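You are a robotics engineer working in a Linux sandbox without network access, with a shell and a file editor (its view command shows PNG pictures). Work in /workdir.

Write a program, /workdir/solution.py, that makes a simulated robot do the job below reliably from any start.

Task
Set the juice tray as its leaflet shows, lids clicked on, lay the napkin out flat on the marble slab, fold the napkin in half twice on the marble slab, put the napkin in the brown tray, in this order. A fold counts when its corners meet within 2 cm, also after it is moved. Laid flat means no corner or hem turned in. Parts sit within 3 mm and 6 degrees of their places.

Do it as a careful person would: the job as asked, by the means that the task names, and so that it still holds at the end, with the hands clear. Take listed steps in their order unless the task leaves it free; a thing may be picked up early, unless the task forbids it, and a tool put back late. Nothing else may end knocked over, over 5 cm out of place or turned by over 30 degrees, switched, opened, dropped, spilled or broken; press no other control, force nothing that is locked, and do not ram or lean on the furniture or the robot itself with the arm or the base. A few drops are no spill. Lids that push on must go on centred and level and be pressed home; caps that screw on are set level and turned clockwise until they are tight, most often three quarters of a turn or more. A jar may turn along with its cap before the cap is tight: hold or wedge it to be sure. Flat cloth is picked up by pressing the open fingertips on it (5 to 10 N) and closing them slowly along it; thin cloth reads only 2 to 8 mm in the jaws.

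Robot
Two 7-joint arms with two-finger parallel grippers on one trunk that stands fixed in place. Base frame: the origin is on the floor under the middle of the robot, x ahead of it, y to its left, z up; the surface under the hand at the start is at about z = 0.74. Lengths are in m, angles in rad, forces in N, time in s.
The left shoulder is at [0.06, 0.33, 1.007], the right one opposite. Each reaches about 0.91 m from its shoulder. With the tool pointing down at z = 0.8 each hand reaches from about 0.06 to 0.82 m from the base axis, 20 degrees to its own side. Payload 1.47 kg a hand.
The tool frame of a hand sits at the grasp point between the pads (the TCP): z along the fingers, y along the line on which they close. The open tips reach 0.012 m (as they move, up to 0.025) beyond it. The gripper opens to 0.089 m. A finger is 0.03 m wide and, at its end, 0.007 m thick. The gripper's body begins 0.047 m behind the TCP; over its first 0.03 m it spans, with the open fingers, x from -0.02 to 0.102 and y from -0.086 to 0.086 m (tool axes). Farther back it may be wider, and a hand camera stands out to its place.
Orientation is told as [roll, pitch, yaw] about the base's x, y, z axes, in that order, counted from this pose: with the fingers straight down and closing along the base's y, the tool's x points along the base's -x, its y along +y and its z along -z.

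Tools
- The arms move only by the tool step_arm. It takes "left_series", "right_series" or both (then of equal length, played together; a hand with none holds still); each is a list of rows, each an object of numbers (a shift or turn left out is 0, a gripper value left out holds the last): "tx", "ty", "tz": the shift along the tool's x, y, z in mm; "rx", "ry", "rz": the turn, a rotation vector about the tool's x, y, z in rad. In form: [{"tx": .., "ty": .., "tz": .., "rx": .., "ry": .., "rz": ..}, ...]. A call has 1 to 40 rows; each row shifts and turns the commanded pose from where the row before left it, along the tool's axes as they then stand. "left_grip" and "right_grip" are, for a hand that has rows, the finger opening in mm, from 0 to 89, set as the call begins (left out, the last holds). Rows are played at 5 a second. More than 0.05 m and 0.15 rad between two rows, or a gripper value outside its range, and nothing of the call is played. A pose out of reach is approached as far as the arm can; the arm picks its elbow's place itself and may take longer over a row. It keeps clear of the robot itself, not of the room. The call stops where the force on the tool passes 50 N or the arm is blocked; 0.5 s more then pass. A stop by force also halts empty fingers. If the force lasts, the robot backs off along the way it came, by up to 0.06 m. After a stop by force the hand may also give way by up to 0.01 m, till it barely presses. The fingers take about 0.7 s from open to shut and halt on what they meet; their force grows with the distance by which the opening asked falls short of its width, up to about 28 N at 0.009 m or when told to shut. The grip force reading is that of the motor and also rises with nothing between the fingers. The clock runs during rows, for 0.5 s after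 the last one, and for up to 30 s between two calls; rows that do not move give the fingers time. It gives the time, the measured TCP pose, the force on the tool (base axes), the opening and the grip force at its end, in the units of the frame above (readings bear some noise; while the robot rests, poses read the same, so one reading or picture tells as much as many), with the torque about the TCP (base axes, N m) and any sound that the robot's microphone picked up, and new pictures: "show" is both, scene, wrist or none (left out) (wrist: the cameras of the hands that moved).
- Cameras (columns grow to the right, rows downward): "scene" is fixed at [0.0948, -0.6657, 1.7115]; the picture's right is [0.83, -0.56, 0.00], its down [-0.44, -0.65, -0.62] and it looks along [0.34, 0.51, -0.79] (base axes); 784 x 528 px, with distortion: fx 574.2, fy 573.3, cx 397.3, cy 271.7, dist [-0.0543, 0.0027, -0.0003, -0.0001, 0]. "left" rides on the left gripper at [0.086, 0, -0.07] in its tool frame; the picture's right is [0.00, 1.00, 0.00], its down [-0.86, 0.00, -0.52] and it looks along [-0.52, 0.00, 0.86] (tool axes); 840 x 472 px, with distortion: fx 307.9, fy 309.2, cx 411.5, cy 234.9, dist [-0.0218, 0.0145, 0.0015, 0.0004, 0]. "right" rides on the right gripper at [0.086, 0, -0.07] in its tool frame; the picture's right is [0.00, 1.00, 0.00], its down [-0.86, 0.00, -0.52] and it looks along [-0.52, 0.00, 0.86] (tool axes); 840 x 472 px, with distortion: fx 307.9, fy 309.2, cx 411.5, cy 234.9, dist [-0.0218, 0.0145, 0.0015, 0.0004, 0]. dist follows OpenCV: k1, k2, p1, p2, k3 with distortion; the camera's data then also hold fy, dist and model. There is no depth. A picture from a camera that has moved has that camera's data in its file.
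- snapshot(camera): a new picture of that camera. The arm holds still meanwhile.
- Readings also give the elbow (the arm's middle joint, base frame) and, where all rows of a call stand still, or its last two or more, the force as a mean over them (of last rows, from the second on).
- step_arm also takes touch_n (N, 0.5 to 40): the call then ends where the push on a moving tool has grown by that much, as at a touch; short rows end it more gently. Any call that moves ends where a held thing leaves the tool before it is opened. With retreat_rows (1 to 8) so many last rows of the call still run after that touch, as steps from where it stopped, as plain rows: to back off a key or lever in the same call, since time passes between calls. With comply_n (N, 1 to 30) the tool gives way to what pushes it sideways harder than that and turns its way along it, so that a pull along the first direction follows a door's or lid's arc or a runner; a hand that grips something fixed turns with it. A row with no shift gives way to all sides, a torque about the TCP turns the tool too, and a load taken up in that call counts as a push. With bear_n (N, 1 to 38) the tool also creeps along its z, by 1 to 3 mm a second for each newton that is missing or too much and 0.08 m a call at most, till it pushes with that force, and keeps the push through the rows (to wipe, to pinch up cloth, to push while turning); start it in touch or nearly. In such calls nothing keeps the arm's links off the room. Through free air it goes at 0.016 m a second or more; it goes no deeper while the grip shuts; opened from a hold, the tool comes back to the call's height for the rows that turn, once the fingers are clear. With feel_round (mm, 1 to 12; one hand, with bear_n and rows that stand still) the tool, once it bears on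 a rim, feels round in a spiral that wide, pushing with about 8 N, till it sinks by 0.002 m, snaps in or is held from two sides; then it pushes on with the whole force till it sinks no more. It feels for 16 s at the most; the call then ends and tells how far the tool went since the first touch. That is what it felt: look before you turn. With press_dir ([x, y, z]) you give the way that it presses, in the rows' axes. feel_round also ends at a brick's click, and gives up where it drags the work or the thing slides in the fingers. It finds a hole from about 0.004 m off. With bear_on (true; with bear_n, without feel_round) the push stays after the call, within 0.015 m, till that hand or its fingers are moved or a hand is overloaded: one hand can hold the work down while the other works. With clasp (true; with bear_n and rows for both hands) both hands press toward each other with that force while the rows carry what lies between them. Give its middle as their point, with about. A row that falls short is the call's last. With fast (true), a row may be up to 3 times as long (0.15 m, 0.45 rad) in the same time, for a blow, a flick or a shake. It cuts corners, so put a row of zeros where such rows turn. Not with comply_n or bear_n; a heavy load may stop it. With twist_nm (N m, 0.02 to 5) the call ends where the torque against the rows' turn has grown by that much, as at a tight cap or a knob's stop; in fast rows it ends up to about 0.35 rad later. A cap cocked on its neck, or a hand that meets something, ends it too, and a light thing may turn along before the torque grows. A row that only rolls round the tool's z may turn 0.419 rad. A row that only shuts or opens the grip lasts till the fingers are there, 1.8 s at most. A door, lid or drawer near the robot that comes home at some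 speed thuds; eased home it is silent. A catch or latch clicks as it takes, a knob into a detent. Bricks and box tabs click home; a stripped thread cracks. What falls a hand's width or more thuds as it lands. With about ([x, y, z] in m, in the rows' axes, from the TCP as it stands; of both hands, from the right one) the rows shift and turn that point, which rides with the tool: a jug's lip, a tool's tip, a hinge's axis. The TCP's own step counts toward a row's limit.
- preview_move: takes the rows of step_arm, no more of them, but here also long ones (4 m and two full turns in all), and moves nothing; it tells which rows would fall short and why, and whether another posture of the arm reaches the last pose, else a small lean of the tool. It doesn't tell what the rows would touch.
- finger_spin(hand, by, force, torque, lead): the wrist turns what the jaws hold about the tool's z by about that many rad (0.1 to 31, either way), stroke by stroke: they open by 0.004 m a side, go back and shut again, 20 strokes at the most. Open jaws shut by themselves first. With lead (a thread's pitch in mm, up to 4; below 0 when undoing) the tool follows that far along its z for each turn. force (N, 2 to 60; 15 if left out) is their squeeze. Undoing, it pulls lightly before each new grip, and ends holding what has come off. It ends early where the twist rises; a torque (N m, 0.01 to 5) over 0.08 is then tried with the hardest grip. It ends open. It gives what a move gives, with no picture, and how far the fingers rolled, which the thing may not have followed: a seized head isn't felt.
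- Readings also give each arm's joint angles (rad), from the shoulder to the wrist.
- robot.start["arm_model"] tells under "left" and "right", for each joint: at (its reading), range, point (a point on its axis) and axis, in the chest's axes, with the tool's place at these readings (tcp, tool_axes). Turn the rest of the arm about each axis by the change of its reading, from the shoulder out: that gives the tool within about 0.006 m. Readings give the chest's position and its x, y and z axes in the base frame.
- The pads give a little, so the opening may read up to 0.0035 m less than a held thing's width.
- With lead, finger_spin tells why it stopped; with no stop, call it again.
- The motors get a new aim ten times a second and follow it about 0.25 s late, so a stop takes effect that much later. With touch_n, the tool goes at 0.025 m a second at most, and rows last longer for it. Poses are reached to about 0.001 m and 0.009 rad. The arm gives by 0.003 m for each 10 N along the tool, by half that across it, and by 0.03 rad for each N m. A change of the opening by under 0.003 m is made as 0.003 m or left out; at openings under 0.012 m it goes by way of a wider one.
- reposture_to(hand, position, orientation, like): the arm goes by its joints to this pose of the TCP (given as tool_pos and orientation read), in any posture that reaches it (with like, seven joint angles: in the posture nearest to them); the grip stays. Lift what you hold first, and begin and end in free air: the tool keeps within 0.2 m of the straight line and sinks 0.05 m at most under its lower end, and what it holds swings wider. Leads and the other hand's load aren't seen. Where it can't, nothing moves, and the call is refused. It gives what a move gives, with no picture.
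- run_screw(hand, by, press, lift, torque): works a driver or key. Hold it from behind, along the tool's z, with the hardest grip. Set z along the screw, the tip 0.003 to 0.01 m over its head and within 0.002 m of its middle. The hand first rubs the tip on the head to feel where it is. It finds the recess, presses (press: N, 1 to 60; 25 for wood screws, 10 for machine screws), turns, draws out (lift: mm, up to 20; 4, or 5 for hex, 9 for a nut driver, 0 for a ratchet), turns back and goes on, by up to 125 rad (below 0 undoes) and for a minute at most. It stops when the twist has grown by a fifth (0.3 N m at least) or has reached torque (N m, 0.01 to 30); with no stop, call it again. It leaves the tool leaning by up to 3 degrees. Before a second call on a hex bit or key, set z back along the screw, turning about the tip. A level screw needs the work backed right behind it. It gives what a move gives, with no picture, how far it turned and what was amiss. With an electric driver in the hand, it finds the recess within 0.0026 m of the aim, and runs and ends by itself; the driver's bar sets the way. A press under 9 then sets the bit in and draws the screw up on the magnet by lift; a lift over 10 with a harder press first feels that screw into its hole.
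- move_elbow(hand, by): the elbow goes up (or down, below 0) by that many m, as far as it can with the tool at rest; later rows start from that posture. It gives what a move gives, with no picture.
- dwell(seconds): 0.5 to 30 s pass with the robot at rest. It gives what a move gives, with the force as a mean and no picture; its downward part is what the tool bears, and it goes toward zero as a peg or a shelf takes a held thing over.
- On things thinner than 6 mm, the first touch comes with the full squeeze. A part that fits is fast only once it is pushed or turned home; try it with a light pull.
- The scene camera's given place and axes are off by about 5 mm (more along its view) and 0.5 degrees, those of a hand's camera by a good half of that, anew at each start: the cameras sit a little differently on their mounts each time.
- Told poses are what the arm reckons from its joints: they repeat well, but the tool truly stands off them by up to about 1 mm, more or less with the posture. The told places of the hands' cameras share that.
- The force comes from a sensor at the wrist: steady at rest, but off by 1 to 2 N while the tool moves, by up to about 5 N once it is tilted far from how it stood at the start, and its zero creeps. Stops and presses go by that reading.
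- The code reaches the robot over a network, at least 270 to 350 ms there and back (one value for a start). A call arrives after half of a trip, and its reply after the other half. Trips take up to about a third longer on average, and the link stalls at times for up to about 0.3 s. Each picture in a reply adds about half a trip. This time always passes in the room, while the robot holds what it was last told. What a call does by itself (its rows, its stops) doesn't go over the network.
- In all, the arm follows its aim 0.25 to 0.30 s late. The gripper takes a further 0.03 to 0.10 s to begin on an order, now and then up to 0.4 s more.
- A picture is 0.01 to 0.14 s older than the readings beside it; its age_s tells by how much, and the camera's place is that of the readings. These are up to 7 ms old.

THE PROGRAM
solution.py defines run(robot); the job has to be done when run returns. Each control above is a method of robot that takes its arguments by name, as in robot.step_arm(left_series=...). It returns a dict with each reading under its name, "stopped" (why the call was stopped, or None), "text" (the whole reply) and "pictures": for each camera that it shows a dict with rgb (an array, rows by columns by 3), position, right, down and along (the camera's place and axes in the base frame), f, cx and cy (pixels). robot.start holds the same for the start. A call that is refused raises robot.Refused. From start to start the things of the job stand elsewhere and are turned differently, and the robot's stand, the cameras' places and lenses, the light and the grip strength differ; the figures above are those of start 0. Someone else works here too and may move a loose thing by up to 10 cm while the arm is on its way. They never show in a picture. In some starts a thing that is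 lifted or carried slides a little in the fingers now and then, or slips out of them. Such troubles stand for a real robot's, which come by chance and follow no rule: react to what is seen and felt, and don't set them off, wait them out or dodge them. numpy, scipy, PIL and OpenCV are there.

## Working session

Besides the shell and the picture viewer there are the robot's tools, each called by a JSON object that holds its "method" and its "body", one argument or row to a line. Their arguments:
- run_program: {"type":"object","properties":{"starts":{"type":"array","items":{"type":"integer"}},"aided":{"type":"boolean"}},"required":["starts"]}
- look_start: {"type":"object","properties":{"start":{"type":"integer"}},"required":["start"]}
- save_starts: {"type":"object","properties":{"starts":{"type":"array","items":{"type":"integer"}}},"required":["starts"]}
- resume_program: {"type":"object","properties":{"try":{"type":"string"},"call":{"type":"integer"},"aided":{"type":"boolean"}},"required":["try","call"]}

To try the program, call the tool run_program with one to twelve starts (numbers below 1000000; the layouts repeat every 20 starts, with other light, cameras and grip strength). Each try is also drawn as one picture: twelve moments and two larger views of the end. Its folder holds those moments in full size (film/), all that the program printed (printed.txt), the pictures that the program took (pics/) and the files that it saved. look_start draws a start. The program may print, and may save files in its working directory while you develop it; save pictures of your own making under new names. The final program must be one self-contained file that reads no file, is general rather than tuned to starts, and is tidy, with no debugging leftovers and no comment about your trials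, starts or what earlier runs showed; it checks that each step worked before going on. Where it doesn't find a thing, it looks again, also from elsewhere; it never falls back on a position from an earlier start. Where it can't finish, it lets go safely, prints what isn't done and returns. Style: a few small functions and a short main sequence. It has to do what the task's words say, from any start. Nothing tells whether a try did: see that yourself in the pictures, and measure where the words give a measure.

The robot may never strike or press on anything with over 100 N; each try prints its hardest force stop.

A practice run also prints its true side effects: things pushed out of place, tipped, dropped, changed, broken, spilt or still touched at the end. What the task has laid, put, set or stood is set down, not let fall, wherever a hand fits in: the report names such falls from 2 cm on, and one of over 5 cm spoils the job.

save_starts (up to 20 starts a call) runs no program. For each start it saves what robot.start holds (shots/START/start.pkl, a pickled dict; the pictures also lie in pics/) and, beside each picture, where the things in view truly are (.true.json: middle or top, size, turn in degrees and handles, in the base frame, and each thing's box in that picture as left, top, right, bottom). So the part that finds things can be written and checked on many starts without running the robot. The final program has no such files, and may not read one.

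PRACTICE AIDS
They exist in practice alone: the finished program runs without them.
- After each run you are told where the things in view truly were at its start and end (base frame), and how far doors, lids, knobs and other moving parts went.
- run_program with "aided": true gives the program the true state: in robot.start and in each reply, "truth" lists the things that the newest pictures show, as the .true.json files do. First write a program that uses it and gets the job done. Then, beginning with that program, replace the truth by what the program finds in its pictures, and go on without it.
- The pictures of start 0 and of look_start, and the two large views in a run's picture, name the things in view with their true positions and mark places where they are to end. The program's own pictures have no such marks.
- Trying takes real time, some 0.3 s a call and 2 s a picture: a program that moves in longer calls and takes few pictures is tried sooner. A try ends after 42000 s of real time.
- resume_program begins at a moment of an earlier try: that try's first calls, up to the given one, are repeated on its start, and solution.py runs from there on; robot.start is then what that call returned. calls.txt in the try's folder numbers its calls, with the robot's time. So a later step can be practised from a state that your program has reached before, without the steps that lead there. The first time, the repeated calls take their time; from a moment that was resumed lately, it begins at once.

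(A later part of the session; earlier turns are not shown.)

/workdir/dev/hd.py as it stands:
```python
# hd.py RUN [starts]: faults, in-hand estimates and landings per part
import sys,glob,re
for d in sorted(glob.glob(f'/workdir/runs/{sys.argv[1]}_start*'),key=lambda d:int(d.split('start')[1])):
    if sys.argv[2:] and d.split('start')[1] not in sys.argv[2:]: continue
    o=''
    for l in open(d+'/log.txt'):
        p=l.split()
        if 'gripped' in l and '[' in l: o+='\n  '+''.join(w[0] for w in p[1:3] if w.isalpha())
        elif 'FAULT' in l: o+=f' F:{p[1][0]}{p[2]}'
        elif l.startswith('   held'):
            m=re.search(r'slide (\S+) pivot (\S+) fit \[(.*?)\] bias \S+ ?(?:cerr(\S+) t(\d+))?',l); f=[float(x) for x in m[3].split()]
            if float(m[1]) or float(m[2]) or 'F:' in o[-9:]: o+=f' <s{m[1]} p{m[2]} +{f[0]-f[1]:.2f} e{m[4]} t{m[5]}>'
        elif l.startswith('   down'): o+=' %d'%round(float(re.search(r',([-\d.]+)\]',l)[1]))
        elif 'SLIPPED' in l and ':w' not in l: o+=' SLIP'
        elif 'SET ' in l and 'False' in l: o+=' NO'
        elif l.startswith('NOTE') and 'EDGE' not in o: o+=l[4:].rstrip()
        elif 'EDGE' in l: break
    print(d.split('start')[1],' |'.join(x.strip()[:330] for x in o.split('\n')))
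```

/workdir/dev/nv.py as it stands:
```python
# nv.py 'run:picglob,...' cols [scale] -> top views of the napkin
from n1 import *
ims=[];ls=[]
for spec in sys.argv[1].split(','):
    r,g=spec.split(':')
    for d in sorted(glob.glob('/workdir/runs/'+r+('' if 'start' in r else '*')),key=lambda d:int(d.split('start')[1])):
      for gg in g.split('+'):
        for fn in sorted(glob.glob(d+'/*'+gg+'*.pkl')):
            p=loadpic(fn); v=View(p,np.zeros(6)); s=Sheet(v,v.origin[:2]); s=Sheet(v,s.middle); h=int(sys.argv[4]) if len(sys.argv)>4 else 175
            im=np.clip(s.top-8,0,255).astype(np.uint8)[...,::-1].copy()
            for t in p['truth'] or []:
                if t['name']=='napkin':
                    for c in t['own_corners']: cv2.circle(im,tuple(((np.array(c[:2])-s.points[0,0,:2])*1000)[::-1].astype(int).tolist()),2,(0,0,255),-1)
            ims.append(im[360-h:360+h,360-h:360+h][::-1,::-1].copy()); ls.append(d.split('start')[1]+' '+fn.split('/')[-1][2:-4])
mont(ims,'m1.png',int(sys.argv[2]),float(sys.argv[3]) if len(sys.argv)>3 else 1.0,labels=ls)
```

{"method": "run_program", "body": {
  "starts": [72,73,74,75,76,77,78,79,80,81,82,83],
  "aided": true
}}

```text
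start 72: the program ran to its end; ended at 679 s after 336 calls; force stops 0; side effects: none; picture: runs/059_start72/film.png
truly, at the start (base frame, m): white spice shaker middle [0.356, -0.357, 0.767], turned -60.0 degrees; green juice cup middle [0.335, 0.039, 0.783], turned 72.0 degrees; steel straw middle [0.445, -0.33, 0.82], turned -114.0 degrees; orange juice cup middle [0.334, -0.077, 0.782], turned -90.0 degrees; steel straw middle [0.486, -0.348, 0.82], turned -114.0 degrees; green cup lid middle [0.354, -0.274, 0.754], turned -89.0 degrees; orange cup lid middle [0.33, -0.191, 0.754], turned -11.0 degrees; napkin middle [0.638, 0.246, 0.759], its own corners [[0.727, 0.285, 0.742], [0.708, 0.188, 0.741], [0.585, 0.112, 0.763], [0.561, 0.339, 0.741]], 39% lying open; marble slab top [0.465, 0.225, 0.74], turned -90.0 degrees; brown tray top [0.515, -0.064, 0.746], turned -89.0 degrees; steel straw holder middle [0.466, -0.339, 0.762], turned -114.0 degrees; brown tray middle [0.516, -0.119, 0.751], turned -89.0 degrees; green pusher middle [0.52, -0.46, 0.781], turned -90.0 degrees; leaflet middle [0.774, -0.155, 0.873], turned -86.0 degrees; black pulp beaker middle [0.355, -0.422, 0.767], turned -90.0 degrees; green froth sieve middle [0.44, -0.455, 0.752], turned -90.0 degrees
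truly, at the end (base frame, m): white spice shaker middle [0.517, -0.222, 0.773], turned 35.0 degrees; green juice cup middle [0.582, -0.221, 0.788], turned 32.0 degrees; steel straw middle [0.582, -0.221, 0.822], turned -102.0 degrees; orange juice cup middle [0.451, -0.223, 0.788], turned -119.0 degrees; steel straw middle [0.45, -0.224, 0.822], turned -89.0 degrees; green cup lid middle [0.582, -0.221, 0.839], turned 32.0 degrees; orange cup lid middle [0.451, -0.223, 0.839], turned -128.0 degrees; napkin middle [0.518, -0.062, 0.749], its own corners [[0.451, 0.003, 0.747], [0.45, -0.002, 0.747], [0.453, -0.001, 0.747], [0.455, 0.001, 0.749]], 26% lying open; marble slab top [0.465, 0.225, 0.74], turned -90.0 degrees; brown tray top [0.515, -0.064, 0.746], turned -89.0 degrees; clear shot beaker middle [0.355, -0.507, 0.767], turned -90.0 degrees; black pulp beaker middle [0.355, -0.422, 0.767], turned -90.0 degrees; clear juicing bowl middle [0.38, -0.65, 0.767], turned -90.0 degrees; green froth sieve middle [0.44, -0.455, 0.752], turned -90.0 degrees; orange shaft seal middle [0.455, -0.535, 0.746], turned -90.0 degrees; green pusher middle [0.52, -0.46, 0.781], turned -90.0 degrees
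The tray is set and the folded napkin lies in it.

start 73: the program ran to its end; ended at 1361 s after 626 calls; force stops 0; side effects: none; picture: runs/059_start73/film.png
truly, at the start (base frame, m): white spice shaker middle [0.44, -0.41, 0.767], turned -24.0 degrees; green juice cup middle [0.353, -0.019, 0.783], turned 37.0 degrees; steel straw middle [0.564, -0.398, 0.82], turned -103.0 degrees; orange juice cup middle [0.343, -0.107, 0.782], turned -97.0 degrees; steel straw middle [0.606, -0.408, 0.82], turned -103.0 degrees; green cup lid middle [0.344, -0.377, 0.754], turned -13.0 degrees; orange cup lid middle [0.351, -0.26, 0.754], turned -86.0 degrees; napkin middle [0.664, 0.198, 0.757], its own corners [[0.756, 0.261, 0.744], [0.77, 0.177, 0.747], [0.667, 0.067, 0.777], [0.562, 0.25, 0.741]], 37% lying open; marble slab top [0.465, 0.175, 0.74], turned -90.0 degrees; brown tray top [0.545, -0.135, 0.746], turned -90.0 degrees; brown tray middle [0.545, -0.19, 0.751], turned -90.0 degrees; black pulp beaker middle [0.355, -0.472, 0.767], turned -90.0 degrees; steel straw holder middle [0.585, -0.403, 0.762], turned -103.0 degrees; green froth sieve middle [0.44, -0.505, 0.752], turned -90.0 degrees; green pusher middle [0.52, -0.51, 0.781], turned -90.0 degrees; clear shot beaker middle [0.355, -0.557, 0.767], turned -90.0 degrees
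truly, at the end (base frame, m): white spice shaker middle [0.542, -0.293, 0.773], turned -159.0 degrees; green juice cup middle [0.609, -0.292, 0.788], turned 5.0 degrees; steel straw middle [0.475, -0.293, 0.823], turned -67.0 degrees; orange juice cup middle [0.476, -0.292, 0.788], turned -136.0 degrees; steel straw middle [0.608, -0.293, 0.823], turned -88.0 degrees; green cup lid middle [0.609, -0.292, 0.839], turned 67.0 degrees; orange cup lid middle [0.476, -0.292, 0.839], turned 68.0 degrees; napkin middle [0.479, 0.177, 0.742], its own corners [[0.614, 0.038, 0.741], [0.344, 0.043, 0.742], [0.345, 0.311, 0.741], [0.613, 0.312, 0.741]], 99% lying open; marble slab top [0.465, 0.175, 0.74], turned -90.0 degrees; brown tray top [0.544, -0.135, 0.746], turned -90.0 degrees; clear shot beaker middle [0.355, -0.557, 0.767], turned -90.0 degrees; black pulp beaker middle [0.355, -0.472, 0.767], turned -90.0 degrees; green froth sieve middle [0.44, -0.505, 0.752], turned -90.0 degrees; orange shaft seal middle [0.455, -0.585, 0.746], turned -90.0 degrees; green pusher middle [0.52, -0.51, 0.781], turned -90.0 degrees; clear juicing bowl middle [0.38, -0.7, 0.767], turned -90.0 degrees
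The fingers lost the napkin or did not get it.
The fingers lost the napkin or did not get it.
Not finished: the napkin is not folded and in the tray; the steps after that are not done either.

start 74: the program ran to its end; ended at 259 s after 118 calls; force stops 0; side effects: none; picture: runs/059_start74/film.png
truly, at the start (base frame, m): white spice shaker middle [0.311, -0.286, 0.767], turned 95.0 degrees; green juice cup middle [0.276, 0.044, 0.782], turned 133.0 degrees; steel straw middle [0.489, -0.339, 0.82], turned -71.0 degrees; orange juice cup middle [0.262, -0.05, 0.782], turned -130.0 degrees; steel straw middle [0.53, -0.325, 0.82], turned -71.0 degrees; green cup lid middle [0.217, -0.261, 0.754], turned -123.0 degrees; orange cup lid middle [0.267, -0.149, 0.754], turned -83.0 degrees; napkin middle [0.585, 0.291, 0.755], its own corners [[0.648, 0.351, 0.779], [0.697, 0.286, 0.741], [0.615, 0.173, 0.766], [0.47, 0.331, 0.741]], 41% lying open; marble slab top [0.365, 0.275, 0.74], turned -90.0 degrees; brown tray top [0.445, -0.035, 0.746], turned -90.0 degrees; brown tray middle [0.445, -0.09, 0.751], turned -90.0 degrees; steel straw holder middle [0.51, -0.332, 0.762], turned -71.0 degrees; leaflet middle [0.723, -0.054, 0.873], turned -81.0 degrees; green pusher middle [0.42, -0.41, 0.781], turned -90.0 degrees; green froth sieve middle [0.34, -0.405, 0.752], turned -90.0 degrees; red feed hopper middle [0.515, -0.425, 0.76], turned -90.0 degrees
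truly, at the end (base frame, m): white spice shaker middle [0.335, -0.31, 0.755], turned -13.0 degrees; green juice cup middle [0.276, 0.044, 0.782], turned 133.0 degrees; steel straw middle [0.489, -0.339, 0.82], turned -71.0 degrees; orange juice cup middle [0.262, -0.05, 0.782], turned -130.0 degrees; steel straw middle [0.53, -0.325, 0.82], turned -71.0 degrees; green cup lid middle [0.217, -0.261, 0.754], turned -123.0 degrees; orange cup lid middle [0.267, -0.149, 0.754], turned -83.0 degrees; napkin middle [0.585, 0.291, 0.755], its own corners [[0.648, 0.351, 0.779], [0.697, 0.286, 0.741], [0.615, 0.173, 0.766], [0.47, 0.331, 0.741]], 41% lying open; marble slab top [0.365, 0.275, 0.74], turned -90.0 degrees; brown tray top [0.445, -0.035, 0.746], turned -90.0 degrees; clear juicing bowl middle [0.28, -0.6, 0.767], turned -90.0 degrees; clear shot beaker middle [0.255, -0.457, 0.767], turned -90.0 degrees; orange shaft seal middle [0.355, -0.485, 0.746], turned -90.0 degrees; green pusher middle [0.42, -0.41, 0.781], turned -90.0 degrees; green froth sieve middle [0.34, -0.405, 0.752], turned -90.0 degrees; red juicer base middle [0.465, -0.635, 0.805], turned -90.0 degrees
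The shaker slipped out of the fingers.
Not finished: the shaker could not be gripped; the steps after that are not done either.

start 75: the program ran to its end; ended at 751 s after 368 calls; force stops 0; side effects: none; picture: runs/059_start75/film.png
truly, at the start (base frame, m): white spice shaker middle [0.505, -0.441, 0.767], turned 113.0 degrees; green juice cup middle [0.383, -0.034, 0.782], turned -99.0 degrees; steel straw middle [0.601, -0.429, 0.82], turned -82.0 degrees; orange juice cup middle [0.399, -0.115, 0.782], turned 3.0 degrees; steel straw middle [0.645, -0.423, 0.82], turned -82.0 degrees; green cup lid middle [0.423, -0.346, 0.754], turned -79.0 degrees; orange cup lid middle [0.414, -0.206, 0.754], turned 169.0 degrees; napkin middle [0.783, 0.226, 0.756], its own corners [[0.875, 0.277, 0.749], [0.891, 0.218, 0.754], [0.746, 0.089, 0.783], [0.693, 0.288, 0.741]], 38% lying open; marble slab top [0.515, 0.175, 0.74], turned -90.0 degrees; brown tray top [0.595, -0.135, 0.746], turned -90.0 degrees; clear shot beaker middle [0.405, -0.557, 0.767], turned -90.0 degrees; clear juicing bowl middle [0.43, -0.7, 0.767], turned -90.0 degrees; black pulp beaker middle [0.405, -0.472, 0.767], turned -90.0 degrees; white wiper cage middle [0.42, -0.855, 0.771], turned -70.0 degrees; orange shaft seal middle [0.505, -0.585, 0.746], turned -90.0 degrees; green froth sieve middle [0.49, -0.505, 0.752], turned -90.0 degrees
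truly, at the end (base frame, m): white spice shaker middle [0.595, -0.293, 0.773], turned -170.0 degrees; green juice cup middle [0.66, -0.293, 0.788], turned -132.0 degrees; steel straw middle [0.53, -0.293, 0.822], turned -91.0 degrees; orange juice cup middle [0.53, -0.293, 0.788], turned -142.0 degrees; steel straw middle [0.659, -0.294, 0.823], turned -71.0 degrees; green cup lid middle [0.66, -0.293, 0.839], turned 45.0 degrees; orange cup lid middle [0.53, -0.293, 0.839], turned 86.0 degrees; napkin middle [0.596, -0.132, 0.749], its own corners [[0.529, -0.065, 0.748], [0.531, -0.07, 0.747], [0.534, -0.068, 0.747], [0.532, -0.073, 0.749]], 26% lying open; marble slab top [0.515, 0.175, 0.74], turned -90.0 degrees; clear shot beaker middle [0.405, -0.557, 0.767], turned -90.0 degrees; black pulp beaker middle [0.405, -0.472, 0.767], turned -90.0 degrees; green froth sieve middle [0.49, -0.505, 0.752], turned -90.0 degrees; green pusher middle [0.57, -0.51, 0.781], turned -90.0 degrees; steel straw holder middle [0.623, -0.426, 0.762], turned -82.0 degrees; red feed hopper middle [0.665, -0.525, 0.76], turned -90.0 degrees; red juicer base middle [0.615, -0.735, 0.805], turned -90.0 degrees
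The tray is set and the folded napkin lies in it.

start 76: the program ran to its end; ended at 704 s after 345 calls; force stops 0; side effects: none; picture: runs/059_start76/film.png
truly, at the start (base frame, m): white spice shaker middle [0.44, -0.212, 0.767], turned -19.0 degrees; green juice cup middle [0.398, 0.044, 0.783], turned -109.0 degrees; steel straw middle [0.576, -0.383, 0.82], turned -86.0 degrees; orange juice cup middle [0.415, -0.127, 0.782], turned -101.0 degrees; steel straw middle [0.62, -0.38, 0.82], turned -86.0 degrees; green cup lid middle [0.423, -0.334, 0.754], turned -159.0 degrees; orange cup lid middle [0.371, -0.208, 0.754], turned -172.0 degrees; napkin middle [0.693, 0.266, 0.758], its own corners [[0.789, 0.308, 0.741], [0.781, 0.22, 0.744], [0.692, 0.14, 0.769], [0.598, 0.315, 0.741]], 34% lying open; marble slab top [0.515, 0.225, 0.74], turned -90.0 degrees; brown tray top [0.595, -0.085, 0.746], turned -90.0 degrees; brown tray middle [0.595, -0.14, 0.751], turned -90.0 degrees; black pulp beaker middle [0.405, -0.422, 0.767], turned -90.0 degrees; steel straw holder middle [0.598, -0.382, 0.762], turned -86.0 degrees; green froth sieve middle [0.49, -0.455, 0.752], turned -90.0 degrees; green pusher middle [0.57, -0.46, 0.781], turned -90.0 degrees; clear shot beaker middle [0.405, -0.507, 0.767], turned -90.0 degrees
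truly, at the end (base frame, m): white spice shaker middle [0.595, -0.242, 0.773], turned 3.0 degrees; green juice cup middle [0.66, -0.241, 0.788], turned -150.0 degrees; steel straw middle [0.528, -0.242, 0.822], turned -92.0 degrees; orange juice cup middle [0.528, -0.242, 0.788], turned -121.0 degrees; steel straw middle [0.66, -0.242, 0.822], turned -73.0 degrees; green cup lid middle [0.66, -0.241, 0.839], turned -61.0 degrees; orange cup lid middle [0.528, -0.242, 0.839], turned 126.0 degrees; napkin middle [0.592, -0.087, 0.751], its own corners [[0.523, -0.02, 0.748], [0.524, -0.022, 0.747], [0.547, -0.008, 0.747], [0.519, -0.042, 0.75]], 26% lying open; marble slab top [0.515, 0.225, 0.74], turned -90.0 degrees; brown tray top [0.595, -0.085, 0.746], turned -90.0 degrees; clear shot beaker middle [0.405, -0.507, 0.767], turned -90.0 degrees; black pulp beaker middle [0.405, -0.422, 0.767], turned -90.0 degrees; clear juicing bowl middle [0.43, -0.65, 0.767], turned -90.0 degrees; green froth sieve middle [0.49, -0.455, 0.752], turned -90.0 degrees; orange shaft seal middle [0.505, -0.535, 0.746], turned -90.0 degrees; green pusher middle [0.57, -0.46, 0.781], turned -90.0 degrees
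The tray is set and the folded napkin lies in it.

start 77: the program ran to its end; ended at 637 s after 324 calls; force stops 0; side effects: none; picture: runs/059_start77/film.png
truly, at the start (base frame, m): white spice shaker middle [0.563, -0.33, 0.767], turned 88.0 degrees; green juice cup middle [0.329, 0.016, 0.782], turned 157.0 degrees; steel straw middle [0.421, -0.375, 0.82], turned -96.0 degrees; orange juice cup middle [0.291, -0.068, 0.782], turned -90.0 degrees; steel straw middle [0.465, -0.38, 0.82], turned -96.0 degrees; green cup lid middle [0.28, -0.319, 0.754], turned -127.0 degrees; orange cup lid middle [0.292, -0.17, 0.754], turned -81.0 degrees; napkin middle [0.57, 0.245, 0.76], its own corners [[0.656, 0.278, 0.747], [0.656, 0.194, 0.741], [0.536, 0.118, 0.786], [0.477, 0.325, 0.741]], 39% lying open; marble slab top [0.415, 0.225, 0.74], turned -90.0 degrees; brown tray top [0.495, -0.085, 0.746], turned -90.0 degrees; steel straw holder middle [0.443, -0.378, 0.762], turned -96.0 degrees; brown tray middle [0.495, -0.14, 0.751], turned -90.0 degrees; green pusher middle [0.47, -0.46, 0.781], turned -90.0 degrees; green froth sieve middle [0.39, -0.455, 0.752], turned -90.0 degrees; black pulp beaker middle [0.305, -0.422, 0.767], turned -90.0 degrees; red feed hopper middle [0.565, -0.475, 0.76], turned -90.0 degrees
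truly, at the end (base frame, m): white spice shaker middle [0.495, -0.243, 0.773], turned 62.0 degrees; green juice cup middle [0.561, -0.243, 0.788], turned 119.0 degrees; steel straw middle [0.427, -0.243, 0.823], turned -92.0 degrees; orange juice cup middle [0.428, -0.243, 0.788], turned -140.0 degrees; steel straw middle [0.561, -0.243, 0.822], turned -79.0 degrees; green cup lid middle [0.561, -0.243, 0.839], turned -133.0 degrees; orange cup lid middle [0.428, -0.243, 0.839], turned -126.0 degrees; napkin middle [0.495, -0.084, 0.749], its own corners [[0.429, -0.016, 0.748], [0.43, -0.022, 0.747], [0.433, -0.019, 0.747], [0.43, -0.02, 0.749]], 27% lying open; marble slab top [0.415, 0.225, 0.74], turned -90.0 degrees; brown tray top [0.495, -0.085, 0.746], turned -90.0 degrees; clear shot beaker middle [0.305, -0.507, 0.767], turned -90.0 degrees; black pulp beaker middle [0.305, -0.422, 0.767], turned -90.0 degrees; green froth sieve middle [0.39, -0.455, 0.752], turned -90.0 degrees; orange shaft seal middle [0.405, -0.535, 0.746], turned -90.0 degrees; green pusher middle [0.47, -0.46, 0.781], turned -90.0 degrees; clear juicing bowl middle [0.33, -0.65, 0.767], turned -90.0 degrees
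The tray is set and the folded napkin lies in it.

start 78: the program ran to its end; ended at 686 s after 325 calls; force stops 0; side effects: none; picture: runs/059_start78/film.png
truly, at the start (base frame, m): white spice shaker middle [0.394, -0.34, 0.767], turned -109.0 degrees; green juice cup middle [0.386, -0.02, 0.782], turned -177.0 degrees; steel straw middle [0.623, -0.357, 0.82], turned -74.0 degrees; orange juice cup middle [0.323, -0.103, 0.782], turned -36.0 degrees; steel straw middle [0.665, -0.344, 0.82], turned -74.0 degrees; green cup lid middle [0.37, -0.275, 0.754], turned -92.0 degrees; orange cup lid middle [0.38, -0.187, 0.754], turned -86.0 degrees; napkin middle [0.673, 0.25, 0.756], its own corners [[0.755, 0.307, 0.764], [0.781, 0.234, 0.741], [0.701, 0.109, 0.746], [0.562, 0.29, 0.741]], 39% lying open; marble slab top [0.465, 0.225, 0.74], turned -90.0 degrees; brown tray top [0.545, -0.085, 0.746], turned -90.0 degrees; clear juicing bowl middle [0.38, -0.65, 0.767], turned -90.0 degrees; clear shot beaker middle [0.355, -0.507, 0.767], turned -90.0 degrees; white wiper cage middle [0.37, -0.805, 0.771], turned -70.0 degrees; orange shaft seal middle [0.455, -0.535, 0.746], turned -90.0 degrees; black pulp beaker middle [0.355, -0.422, 0.767], turned -90.0 degrees; green froth sieve middle [0.44, -0.455, 0.752], turned -90.0 degrees
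truly, at the end (base frame, m): white spice shaker middle [0.544, -0.242, 0.773], turned -156.0 degrees; green juice cup middle [0.61, -0.241, 0.788], turned 155.0 degrees; orange juice cup middle [0.479, -0.242, 0.788], turned -63.0 degrees; steel straw middle [0.479, -0.243, 0.823], turned -65.0 degrees; orange cup lid middle [0.479, -0.242, 0.839], turned -165.0 degrees; napkin middle [0.549, -0.079, 0.749], its own corners [[0.48, -0.015, 0.748], [0.485, -0.015, 0.747], [0.489, -0.013, 0.747], [0.484, -0.019, 0.749]], 26% lying open; marble slab top [0.465, 0.225, 0.74], turned -90.0 degrees; brown tray top [0.545, -0.085, 0.746], turned -90.0 degrees; clear shot beaker middle [0.355, -0.507, 0.767], turned -90.0 degrees; black pulp beaker middle [0.355, -0.422, 0.767], turned -90.0 degrees; clear juicing bowl middle [0.38, -0.65, 0.767], turned -90.0 degrees; green froth sieve middle [0.44, -0.455, 0.752], turned -90.0 degrees; orange shaft seal middle [0.455, -0.535, 0.746], turned -90.0 degrees; green pusher middle [0.52, -0.46, 0.781], turned -90.0 degrees; red juicer base middle [0.565, -0.685, 0.805], turned -90.0 degrees; amber auger middle [0.48, -0.835, 0.773], turned -65.0 degrees
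The tray is set and the folded napkin lies in it.

start 79: the program ran to its end; ended at 678 s after 339 calls; force stops 0; side effects: none; picture: runs/059_start79/film.png
truly, at the start (base frame, m): white spice shaker middle [0.657, -0.392, 0.767], turned 47.0 degrees; green juice cup middle [0.288, 0.044, 0.783], turned 173.0 degrees; steel straw middle [0.436, -0.344, 0.82], turned -123.0 degrees; orange juice cup middle [0.318, -0.083, 0.782], turned -126.0 degrees; steel straw middle [0.473, -0.368, 0.82], turned -123.0 degrees; green cup lid middle [0.315, -0.275, 0.754], turned -97.0 degrees; orange cup lid middle [0.285, -0.178, 0.754], turned -14.0 degrees; napkin middle [0.655, 0.256, 0.756], its own corners [[0.75, 0.292, 0.743], [0.753, 0.236, 0.743], [0.624, 0.116, 0.779], [0.561, 0.333, 0.741]], 39% lying open; marble slab top [0.415, 0.225, 0.74], turned -90.0 degrees; brown tray top [0.495, -0.085, 0.746], turned -90.0 degrees; brown tray middle [0.495, -0.14, 0.751], turned -90.0 degrees; steel straw holder middle [0.455, -0.356, 0.762], turned -123.0 degrees; green pusher middle [0.47, -0.46, 0.781], turned -90.0 degrees; black pulp beaker middle [0.305, -0.422, 0.767], turned -90.0 degrees; leaflet middle [0.758, -0.136, 0.873], turned -92.0 degrees; green froth sieve middle [0.39, -0.455, 0.752], turned -90.0 degrees
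truly, at the end (base frame, m): white spice shaker middle [0.495, -0.24, 0.773], turned -132.0 degrees; green juice cup middle [0.56, -0.241, 0.788], turned 124.0 degrees; steel straw middle [0.427, -0.24, 0.822], turned -77.0 degrees; orange juice cup middle [0.428, -0.241, 0.788], turned -126.0 degrees; steel straw middle [0.56, -0.24, 0.823], turned -107.0 degrees; green cup lid middle [0.56, -0.241, 0.839], turned 38.0 degrees; orange cup lid middle [0.428, -0.241, 0.839], turned -72.0 degrees; napkin middle [0.495, -0.077, 0.749], its own corners [[0.428, -0.013, 0.748], [0.43, -0.012, 0.747], [0.434, -0.011, 0.747], [0.43, -0.015, 0.749]], 27% lying open; marble slab top [0.415, 0.225, 0.74], turned -90.0 degrees; brown tray top [0.495, -0.084, 0.746], turned -90.0 degrees; clear shot beaker middle [0.305, -0.507, 0.767], turned -90.0 degrees; black pulp beaker middle [0.305, -0.422, 0.767], turned -90.0 degrees; green froth sieve middle [0.39, -0.455, 0.752], turned -90.0 degrees; orange shaft seal middle [0.405, -0.535, 0.746], turned -90.0 degrees; green pusher middle [0.47, -0.46, 0.781], turned -90.0 degrees; clear juicing bowl middle [0.33, -0.65, 0.767], turned -90.0 degrees
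The tray is set and the folded napkin lies in it.

start 80: the program ran to its end; ended at 694 s after 338 calls; force stops 0; side effects: none; picture: runs/059_start80/film.png
truly, at the start (base frame, m): white spice shaker middle [0.586, -0.488, 0.767], turned -118.0 degrees; green juice cup middle [0.37, -0.088, 0.782], turned 124.0 degrees; steel straw middle [0.481, -0.467, 0.82], turned -89.0 degrees; orange juice cup middle [0.328, -0.184, 0.782], turned -84.0 degrees; steel straw middle [0.525, -0.466, 0.82], turned -89.0 degrees; green cup lid middle [0.36, -0.432, 0.754], turned -97.0 degrees; orange cup lid middle [0.386, -0.344, 0.754], turned 5.0 degrees; napkin middle [0.685, 0.177, 0.759], its own corners [[0.785, 0.207, 0.744], [0.773, 0.114, 0.741], [0.644, 0.035, 0.741], [0.612, 0.262, 0.741]], 40% lying open; marble slab top [0.465, 0.125, 0.74], turned -90.0 degrees; brown tray top [0.545, -0.185, 0.746], turned -90.0 degrees; clear shot beaker middle [0.355, -0.607, 0.767], turned -90.0 degrees; clear juicing bowl middle [0.38, -0.75, 0.767], turned -90.0 degrees; black pulp beaker middle [0.355, -0.522, 0.767], turned -90.0 degrees; orange shaft seal middle [0.455, -0.635, 0.746], turned -90.0 degrees; green froth sieve middle [0.44, -0.555, 0.752], turned -90.0 degrees; white wiper cage middle [0.37, -0.905, 0.771], turned -70.0 degrees
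truly, at the end (base frame, m): white spice shaker middle [0.544, -0.344, 0.773], turned -129.0 degrees; green juice cup middle [0.61, -0.342, 0.788], turned 94.0 degrees; steel straw middle [0.478, -0.344, 0.822], turned -92.0 degrees; orange juice cup middle [0.478, -0.344, 0.788], turned -109.0 degrees; steel straw middle [0.609, -0.343, 0.823], turned -73.0 degrees; green cup lid middle [0.61, -0.342, 0.839], turned 15.0 degrees; orange cup lid middle [0.478, -0.344, 0.839], turned 157.0 degrees; napkin middle [0.545, -0.176, 0.749], its own corners [[0.482, -0.11, 0.748], [0.479, -0.111, 0.747], [0.483, -0.11, 0.747], [0.482, -0.116, 0.749]], 27% lying open; marble slab top [0.465, 0.125, 0.74], turned -90.0 degrees; brown tray top [0.545, -0.186, 0.746], turned -90.0 degrees; black pulp beaker middle [0.355, -0.522, 0.767], turned -90.0 degrees; clear shot beaker middle [0.355, -0.607, 0.767], turned -90.0 degrees; green froth sieve middle [0.44, -0.555, 0.752], turned -90.0 degrees; green pusher middle [0.52, -0.56, 0.781], turned -90.0 degrees; orange shaft seal middle [0.455, -0.635, 0.746], turned -90.0 degrees; steel straw holder middle [0.502, -0.469, 0.762], turned -90.0 degrees
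The tray is set and the folded napkin lies in it.

start 81: the program ran to its end; ended at 1155 s after 567 calls; force stops 0; side effects: none; picture: runs/059_start81/film.png
truly, at the start (base frame, m): white spice shaker middle [0.394, -0.28, 0.767], turned 161.0 degrees; green juice cup middle [0.38, 0.045, 0.782], turned -125.0 degrees; steel straw middle [0.456, -0.309, 0.82], turned -117.0 degrees; orange juice cup middle [0.398, -0.06, 0.782], turned -89.0 degrees; steel straw middle [0.496, -0.329, 0.82], turned -117.0 degrees; green cup lid middle [0.326, -0.241, 0.754], turned 178.0 degrees; orange cup lid middle [0.342, -0.15, 0.754], turned 62.0 degrees; napkin middle [0.705, 0.302, 0.756], its own corners [[0.777, 0.391, 0.746], [0.805, 0.328, 0.747], [0.748, 0.169, 0.741], [0.601, 0.333, 0.741]], 36% lying open; marble slab top [0.465, 0.275, 0.74], turned -90.0 degrees; brown tray top [0.545, -0.035, 0.746], turned -90.0 degrees; steel straw holder middle [0.476, -0.319, 0.762], turned -117.0 degrees; green pusher middle [0.52, -0.41, 0.781], turned -90.0 degrees; black pulp beaker middle [0.355, -0.372, 0.767], turned -90.0 degrees; brown tray middle [0.545, -0.09, 0.751], turned -90.0 degrees; green froth sieve middle [0.44, -0.405, 0.752], turned -90.0 degrees; clear shot beaker middle [0.355, -0.457, 0.767], turned -90.0 degrees
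truly, at the end (base frame, m): white spice shaker middle [0.542, -0.19, 0.773], turned -10.0 degrees; green juice cup middle [0.608, -0.19, 0.788], turned -149.0 degrees; steel straw middle [0.608, -0.19, 0.822], turned -106.0 degrees; orange juice cup middle [0.476, -0.19, 0.788], turned -157.0 degrees; steel straw middle [0.476, -0.189, 0.822], turned -90.0 degrees; green cup lid middle [0.608, -0.19, 0.839], turned 71.0 degrees; orange cup lid middle [0.476, -0.19, 0.839], turned -46.0 degrees; napkin middle [0.364, 0.472, 0.744], its own corners [[0.288, 0.533, 0.74], [0.33, 0.537, 0.744], [0.296, 0.533, 0.741], [0.291, 0.536, 0.736]], 28% lying open; marble slab top [0.465, 0.275, 0.74], turned -90.0 degrees; brown tray top [0.544, -0.034, 0.746], turned -90.0 degrees; clear shot beaker middle [0.355, -0.457, 0.767], turned -90.0 degrees; clear juicing bowl middle [0.38, -0.6, 0.767], turned -90.0 degrees; black pulp beaker middle [0.355, -0.372, 0.767], turned -90.0 degrees; orange shaft seal middle [0.455, -0.485, 0.746], turned -90.0 degrees; green froth sieve middle [0.44, -0.405, 0.752], turned -90.0 degrees; green pusher middle [0.52, -0.41, 0.781], turned -90.0 degrees
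The fingers lost the napkin or did not get it.
The fingers lost the napkin or did not get it.
Not finished: the napkin is not folded and in the tray; the steps after that are not done either.

start 82: the program ran to its end; ended at 759 s after 385 calls; force stops 0; side effects: none; picture: runs/059_start82/film.png
truly, at the start (base frame, m): white spice shaker middle [0.531, -0.29, 0.767], turned -88.0 degrees; green juice cup middle [0.402, -0.131, 0.782], turned -83.0 degrees; steel straw middle [0.618, -0.294, 0.82], turned -103.0 degrees; orange juice cup middle [0.4, 0.089, 0.783], turned -121.0 degrees; steel straw middle [0.661, -0.303, 0.82], turned -103.0 degrees; green cup lid middle [0.428, -0.217, 0.754], turned -95.0 degrees; orange cup lid middle [0.401, -0.297, 0.754], turned 176.0 degrees; napkin middle [0.708, 0.332, 0.756], its own corners [[0.807, 0.376, 0.754], [0.805, 0.294, 0.744], [0.66, 0.182, 0.764], [0.615, 0.416, 0.741]], 44% lying open; marble slab top [0.515, 0.275, 0.74], turned -90.0 degrees; brown tray top [0.595, -0.035, 0.746], turned -90.0 degrees; amber auger middle [0.53, -0.785, 0.773], turned -65.0 degrees; white wiper cage middle [0.42, -0.755, 0.771], turned -70.0 degrees; steel strainer cone middle [0.465, -0.857, 0.776], turned -90.0 degrees; red juicer base middle [0.615, -0.635, 0.805], turned -90.0 degrees; clear juicing bowl middle [0.43, -0.6, 0.767], turned -90.0 degrees; orange shaft seal middle [0.505, -0.485, 0.746], turned -90.0 degrees
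truly, at the end (base frame, m): white spice shaker middle [0.594, -0.192, 0.773], turned -169.0 degrees; green juice cup middle [0.66, -0.192, 0.788], turned -85.0 degrees; steel straw middle [0.53, -0.193, 0.823], turned -63.0 degrees; orange juice cup middle [0.53, -0.192, 0.788], turned -154.0 degrees; steel straw middle [0.659, -0.193, 0.822], turned -94.0 degrees; green cup lid middle [0.66, -0.192, 0.839], turned 135.0 degrees; orange cup lid middle [0.53, -0.192, 0.839], turned 112.0 degrees; napkin middle [0.598, -0.031, 0.749], its own corners [[0.529, 0.033, 0.748], [0.531, 0.028, 0.747], [0.534, 0.031, 0.747], [0.531, 0.032, 0.749]], 26% lying open; marble slab top [0.515, 0.275, 0.74], turned -90.0 degrees; brown tray top [0.595, -0.035, 0.746], turned -90.0 degrees; clear shot beaker middle [0.405, -0.457, 0.767], turned -90.0 degrees; clear juicing bowl middle [0.43, -0.6, 0.767], turned -90.0 degrees; black pulp beaker middle [0.405, -0.372, 0.767], turned -90.0 degrees; orange shaft seal middle [0.505, -0.485, 0.746], turned -90.0 degrees; green froth sieve middle [0.49, -0.405, 0.752], turned -90.0 degrees; white wiper cage middle [0.42, -0.755, 0.771], turned -70.0 degrees
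The fingers lost the napkin or did not get it.
The tray is set and the folded napkin lies in it.

start 83: the program ran to its end; ended at 455 s after 223 calls; force stops 0; side effects: jt lid green on the floor; picture: runs/059_start83/film.png
truly, at the start (base frame, m): white spice shaker middle [0.444, -0.357, 0.767], turned -85.0 degrees; green juice cup middle [0.329, 0.044, 0.783], turned 0.0 degrees; steel straw middle [0.551, -0.393, 0.82], turned -77.0 degrees; orange juice cup middle [0.312, -0.068, 0.782], turned 84.0 degrees; steel straw middle [0.594, -0.383, 0.82], turned -77.0 degrees; green cup lid middle [0.319, -0.308, 0.754], turned 128.0 degrees; orange cup lid middle [0.317, -0.189, 0.754], turned -129.0 degrees; napkin middle [0.658, 0.247, 0.754], its own corners [[0.72, 0.298, 0.768], [0.772, 0.245, 0.742], [0.665, 0.106, 0.776], [0.551, 0.286, 0.749]], 39% lying open; marble slab top [0.415, 0.225, 0.74], turned -90.0 degrees; brown tray top [0.495, -0.085, 0.746], turned -90.0 degrees; brown tray middle [0.495, -0.14, 0.751], turned -90.0 degrees; leaflet middle [0.754, -0.033, 0.873], turned -89.0 degrees; black pulp beaker middle [0.305, -0.422, 0.767], turned -90.0 degrees; green pusher middle [0.47, -0.46, 0.781], turned -90.0 degrees; steel straw holder middle [0.573, -0.388, 0.762], turned -77.0 degrees; green froth sieve middle [0.39, -0.455, 0.752], turned -90.0 degrees
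truly, at the end (base frame, m): white spice shaker middle [0.495, -0.241, 0.773], turned 28.0 degrees; green juice cup middle [0.561, -0.24, 0.788], turned -163.0 degrees; steel straw middle [0.551, -0.393, 0.82], turned -77.0 degrees; orange juice cup middle [0.428, -0.24, 0.788], turned 45.0 degrees; steel straw middle [0.594, -0.383, 0.82], turned -77.0 degrees; orange cup lid middle [0.428, -0.24, 0.839], turned 126.0 degrees; napkin middle [0.658, 0.247, 0.754], its own corners [[0.72, 0.298, 0.768], [0.772, 0.245, 0.742], [0.665, 0.106, 0.776], [0.551, 0.286, 0.749]], 39% lying open; marble slab top [0.415, 0.225, 0.74], turned -90.0 degrees; brown tray top [0.495, -0.085, 0.746], turned -90.0 degrees; clear shot beaker middle [0.305, -0.507, 0.767], turned -90.0 degrees; black pulp beaker middle [0.305, -0.422, 0.767], turned -90.0 degrees; green froth sieve middle [0.39, -0.455, 0.752], turned -90.0 degrees; orange shaft seal middle [0.405, -0.535, 0.746], turned -90.0 degrees; green pusher middle [0.47, -0.46, 0.781], turned -90.0 degrees; clear juicing bowl middle [0.33, -0.65, 0.767], turned -90.0 degrees; red feed hopper middle [0.565, -0.475, 0.76], turned -90.0 degrees
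The green lid slipped out of the fingers.
Not finished: the green lid was not found standing; the steps after that are not done either.
```

```bash
cd /workdir; python dev/hd.py 059; python dev/sm.py 059 73 76 81 82
```

```text
72  |s <s1.4 p0.0 +0.16 e[0,0,1] t0> 7 -1 |oc 0 |gc <s0.7 p0.0 +0.10 e[0,1,1] t1> -1 |ol <s3.5 p0.0 +0.17 e[-2,0,3] t0> 2 |gl 2 |fs 0 |ss 0
73  |s <s-2.8 p0.0 +0.29 e[2,0,-3] t0> 11 3 |oc 0 |gc -1 |ol <s-3.5 p0.0 +0.10 e[2,0,-3] t0> 9 |gl <s-1.4 p0.0 +0.17 e[-1,-1,-1] t1> 7 |fs 0 |ss 0
74  |s SLIP NO
75  |s 0 |oc 1 |gc <s1.4 p0.0 +0.28 e[0,1,1] t0> -2 |ol <s-1.4 p0.0 +0.31 e[-2,0,-1] t0> 7 |gl 5 |fs <s0.0 p0.06 +0.11 e[-2,0,0] t0> 103 102 <s-0.7 p0.0 +0.08 e[0,0,1] t1> 102 -1 |ss 0
76  |s 0 |oc 0 |gc -1 |ol 1 |gl <s-2.1 p0.0 +0.26 e[0,0,-2] t0> 3 |fs 0 |ss 0
77  |s <s3.5 p0.0 +0.53 e[0,0,1] t0> 0 |oc <s0.7 p0.0 +0.22 e[0,0,1] t0> -1 |gc <s0.7 p0.0 +0.22 e[-1,0,1] t0> -1 |ol <s0.7 p0.0 +0.22 e[0,0,1] t0> 1 |gl 1 |fs 0 |ss 0
78  |s <s-1.4 p0.0 +0.42 e[0,0,-1] t0> 9 1 |oc 0 |gc <s-5.6 p0.0 +0.35 e[0,0,1] t0> -1 |ol <s2.1 p0.0 +0.22 e[-2,-1,2] t0> 4 |gl 6 |fs 0 |ss 0
79  |s <s2.1 p0.0 +0.14 e[-1,0,3] t2> 6 -3 |oc 0 |gc -1 |ol <s-0.7 p0.0 +0.08 e[2,0,-1] t0> 2 |gl 2 |fs <s1.4 p0.0 +0.15 e[-2,0,1] t0> -1 |ss 0
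80  |s <s2.1 p0.0 +0.33 e[0,0,0] t0> 8 0 |oc 9 0 |gc 0 |ol 6 |gl <s-3.5 p0.0 +0.13 e[2,0,-3] t0> 9 |fs 0 |ss 1
81  |s <s-3.5 p0.0 +0.25 e[2,0,-4] t1> 11 4 |oc <s0.0 p0.09 +0.27 e[-2,0,-1] t0> 9 0 |gc 0 |ol 5 |gl <s-3.5 p0.0 +0.09 e[1,0,-4] t0> 9 |fs 0 |ss 0
82  |s <s1.4 p0.0 +0.22 e[-1,0,2] t0> 7 -1 |oc 8 0 |gc 0 |ol <s2.1 p0.0 +0.21 e[0,1,2] t0> 1 |gl <s2.8 p0.0 +0.16 e[-2,1,3] t0> 3 |fs 0 |ss 0
83  |s 2 |oc 0 |gc 0 |ol <s-1.4 p0.0 +0.10 e[1,0,-1] t0> 3 |gl SLIP NO
== 73  p64 0.33 (o0.37 h60 D2)
 lay_flat L0.15 p65 0.51 (o0.73 h65 D31) R0.05 hang 2.3/2.1 p66 0.88 [264,264,253,240] (o0.91 h26 D33 d33)
 lay_flat p67 0.96 [269,266,265,261] (o0.97 h9 D13 d11)
 lay_flat p68 0.96 [267,266,270,265] (o0.99 h7 D8 d7)
 lay_flat square 7 p69 0.98 [269,267,271,266] (o1.0 h6 D2 d2)
 fold_once p70 0.48 [137,276] (o0.5 h22 gaps [5,27])
 slide_strip p71 0.46 [136,268] (o0.51 h20 gaps [6,27])
 fold_again scoop l:w2.1,g27 [ 1.3 -1.7 -1.4] p72 0.24 [140,136] (o0.25 h20 gap 27)
 slide_packet p73 0.20 [153,129] (o0.25 h18 gap 44)
 lay_flat comb 0.39 p74 0.26 [143,162] (o0.29 h18 gap 45) p75 0.26 (o0.29 h18 gap 48)
 lay_flat shake l:w1.6,g27 p76 0.28 (o0.33 h44 gap 117)
 lay_flat turn 2.8 p77 0.31 (o0.34 h40 gap 123) L0.26 p78 0.38 (o0.4 h48 D-90) R0.13 hang 1.6/12.0 p80 0.29 (o0.31 h49 D-43)
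 lay_flat turn 3.08 p81 0.29 (o0.32 h48 D-37) L0.21 SLIP p83 0.29 (o0.32 h32 D-42)
 lay_flat turn 2.49 p84 0.30 (o0.33 h30 D-12) L0.3 SLIP p85 0.30 (o0.34 h28 D-3)
 lay_flat turn 2.75 p86 0.31 (o0.34 h28 D40) L0.22 p87 0.23 (o0.31 h52 gaps [53,55]) R0.59 hang 2.3/1.6 p89 0.60 (o0.62 h27 D83)
 lay_flat turn 0.1 p90 0.62 (o0.64 h24 D2) L0.35 p91 0.52 (o0.59 h53 D56) R0.58 hang 2.1/2.1 p93 0.62 (o0.64 h26 D64)
 lay_flat turn 2.72 p94 0.65 (o0.67 h24 D11) L0.15 p95 0.51 (o0.63 h56 D82) R0.7 hang 2.1/1.6 p97 0.50 (o0.53 h48 D-7)
 lay_flat turn 2.23 p98 0.48 (o0.51 h38 D13) L0.09 p99 0.50 (o0.56 h56 D-65) R0.13 hang 2.1/2.1 p100 0.91 [266,237,263,255] (o0.93 h21 D-14 d-12)
 lay_flat p101 0.97 [267,265,263,263] (o0.99 h11 D-3 d-3)    raise Trouble("the napkin is not folded and in the tray") <run_path>.Trouble: the napkin is not folded and in the tray
== 76  p58 0.30 (o0.34 h55 D-12)
 lay_flat L0.05 p59 0.43 (o0.78 h53 D45) R0.16 hang 1.9/1.9 p60 0.84 (o0.88 h18 D29)
 lay_flat p61 0.96 [270,267,262,260] (o0.98 h11 D18 d15)
 lay_flat p62 0.98 [267,269,270,265] (o1.0 h8 D11 d11)
 lay_flat square 11 p63 0.99 [269,270,270,267] (o1.0 h6 D3 d1)
 fold_once p64 0.48 [137,284] (o0.51 h29 gaps [11,27])
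 slide_strip p65 0.48 [139,281] (o0.53 h17 gaps [11,26])
 fold_again scoop l:w1.9,g28 [ 0.9  0.4 -0.3] p66 0.25 [142,146] (o0.27 h20 gap 38)
 slide_packet p67 0.23 [139,136] (o0.26 h19 gap 41)
 slide_packet p68 0.24 [140,140] (o0.26 h19 gap 37)
 put_in_tray scoop l:w3.0,g28 [ 0.7 -0.1  0.3] p69 0.26 [144,152] (o0.26 h25 gap 44)
== 81  p58 0.32 (o0.36 h64 D4)
 lay_flat L0.17 p59 0.43 (o0.73 h57 D64) R0.09 hang 2.0/2.0 p60 0.93 [265,254,269,257] (o0.97 h13 D8 d7)
 lay_flat p61 0.97 [269,267,269,267] (o0.99 h8 D8 d7)
 lay_flat p62 0.98 [268,267,269,269] (o1.0 h7 D6 d5)
 fold_once p63 0.48 [132,294] (o0.5 h26 gaps [24,27])
 lay_flat shake l:w1.5,g28 p65 0.23 (o0.25 h39 gap 131)
 lay_flat turn -0.51 p66 0.23 (o0.26 h38 gap 116) L0.3 p67 0.23 (o0.24 h83 D-29) R1.06 SLIP p68 0.22 (o0.27 h53 D-39)
 lay_flat turn -3.13 p69 0.27 (o0.29 h39 D-48) L0.58 p70 0.27 (o0.27 h60 D-43) R0.84 hang 2.5/1.5 p72 0.28 (o0.32 h37 D0)
 lay_flat turn -1.74 p73 0.29 (o0.33 h33 D0) L0.21 p74 0.24 (o0.3 h56 D0) SLIP p75 0.29 (o0.33 h36 D0)
 lay_flat turn -0.43 p76 0.32 (o0.36 h29 D0) L0.13 p77 0.23 (o0.32 h56 D0) R1.21 hang 2.0/2.0 p79 0.50 (o0.53 h30 D-88)
 lay_flat turn -2.33 p80 0.54 (o0.56 h26 D-101) L0.23 p81 0.38 (o0.52 h56 D-66) R0.06 hang 2.5/2.0 p82 0.86 [266,250,265,238] (o0.88 h16 D-27 d-29)
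 lay_flat p83 0.95 [268,262,265,263] (o0.95 h10 D-14 d-11)
 lay_flat p84 0.95 [267,264,269,263] (o0.98 h10 D-13 d-11)
 lay_flat square -11 p85 0.96 [268,265,269,265] (o0.99 h9 D-8 d-8)
 fold_once p86 0.47 [136,276] (o0.5 h25 gaps [7,37])
 slide_strip p87 0.47 [137,276] (o0.51 h16 gaps [7,39])
 fold_again scoop l:w2.0,g28 [ 0.3 -0.5  0.2] p88 0.25 [153,135] (o0.27 h24 gap 44)
 slide_packet p89 0.23 [152,127] (o0.27 h24 gap 43)
 slide_packet p90 0.24 [154,133] (o0.28 h25 gap 42)    raise Trouble("the napkin is not folded and in the tray") <run_path>.Trouble: the napkin is not folded and in the tray
== 82  p58 0.41 (o0.44 h57 D18)
 lay_flat L0.24 p59 0.28 (o0.93 h52 D-36) R1.12 SLIP p61 0.93 [263,262,251,255] (o0.97 h13 D-10 d-2)
 lay_flat p62 0.85 (o0.88 h32 D-46 d-36)
 lay_flat turn -1.28 p63 0.82 (o0.85 h30 D58) L0.22 p64 0.49 (o0.88 h57 D59) R0.12 hang 2.1/2.1 p65 0.93 [264,254,266,253] (o0.97 h16 D13 d12)
 lay_flat p66 0.97 [269,268,265,266] (o0.99 h7 D6 d7)
 lay_flat p67 0.97 [265,268,270,267] (o1.0 h6 D5 d6)
 lay_flat square 6 p68 0.98 [268,270,270,268] (o0.99 h5 D1 d0)
 fold_once p69 0.49 [137,279] (o0.51 h13 gaps [3,4])
 slide_strip p70 0.47 [136,269] (o0.51 h7 gaps [3,4])
 fold_again scoop l:w2.1,g28 [-0.4 -0.3  0. ] p71 0.25 [143,140] (o0.26 h19 gap 12)
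 slide_packet p72 0.24 [141,136] (o0.26 h18 gap 10)
 put_in_tray scoop l:w3.2,g28 [-0.5 -0.2  0. ] p73 0.26 [146,145] (o0.26 h22 gap 5)
```

```bash
cd /workdir/dev; python nv.py '059:fold_once' 4 1.1 165; cd ..; python dev/sm.py 059 053 055 2>/dev/null | head -0; for r in 053 055 059; do echo run $r; python dev/sm.py $r | grep -E "^==|fold_once" | sed -E 's/^== ([0-9]+).*/\1/; s/ fold_once p[0-9]+ //' | tr '\n' ' '; echo; done
```

```text
run 053
40 0.49 [136,282] (o0.52 h14 gaps [15,16]) 41 0.49 [137,281] (o0.52 h16 gaps [7,8]) 42 0.49 [137,279] (o0.52 h15 gaps [4,7]) 43 0.49 [137,278] (o0.51 h16 gaps [5,8]) 44 0.48 [135,279] (o0.53 h16 gaps [3,14]) 45 0.5 [138,281] (o0.53 h13 gaps [4,9]) 46 0.49 [136,280] (o0.49 h15 gaps [8,9]) 47 0.49 [136,279] (o0.5 h15 gaps [6,6]) 48 0.49 [137,281] (o0.52 h15 gaps [7,7]) 49 0.49 [137,279] (o0.53 h15 gaps [8,9]) 50 0.49 [136,280] (o0.52 h12 gaps [5,8]) 51 0.49 [137,282] (o0.52 h17 gaps [9,16]) 
run 055
64 65 66 0.49 [137,281] (o0.51 h14 gaps [3,5]) 67 0.49 [137,279] (o0.48 h15 gaps [3,7]) 68 0.48 [137,277] (o0.5 h18 gaps [5,6]) 69 0.47 [136,279] (o0.5 h24 gaps [4,9]) 70  fold_once SLIP p56 0.85 [239,282] (o0.87 h32 D-1) 0.49 [137,275] (o0.53 h12 gaps [3,5]) 71 
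run 059
72 0.49 [137,279] (o0.53 h13 gaps [4,6]) 73 0.48 [137,276] (o0.5 h22 gaps [5,27]) 74 75 0.48 [136,276] (o0.52 h16 gaps [5,9]) 76 0.48 [137,284] (o0.51 h29 gaps [11,27]) 77 0.50 [138,280] (o0.53 h13 gaps [4,5]) 78 0.5 [138,281] (o0.53 h16 gaps [5,7]) 79 0.48 [137,277] (o0.5 h16 gaps [3,4]) 80 0.49 [137,277] (o0.52 h11 gaps [3,5]) 81 0.48 [132,294] (o0.5 h26 gaps [24,27]) 0.47 [136,276] (o0.5 h25 gaps [7,37]) 82 0.49 [137,279] (o0.51 h13 gaps [3,4]) 83 
```

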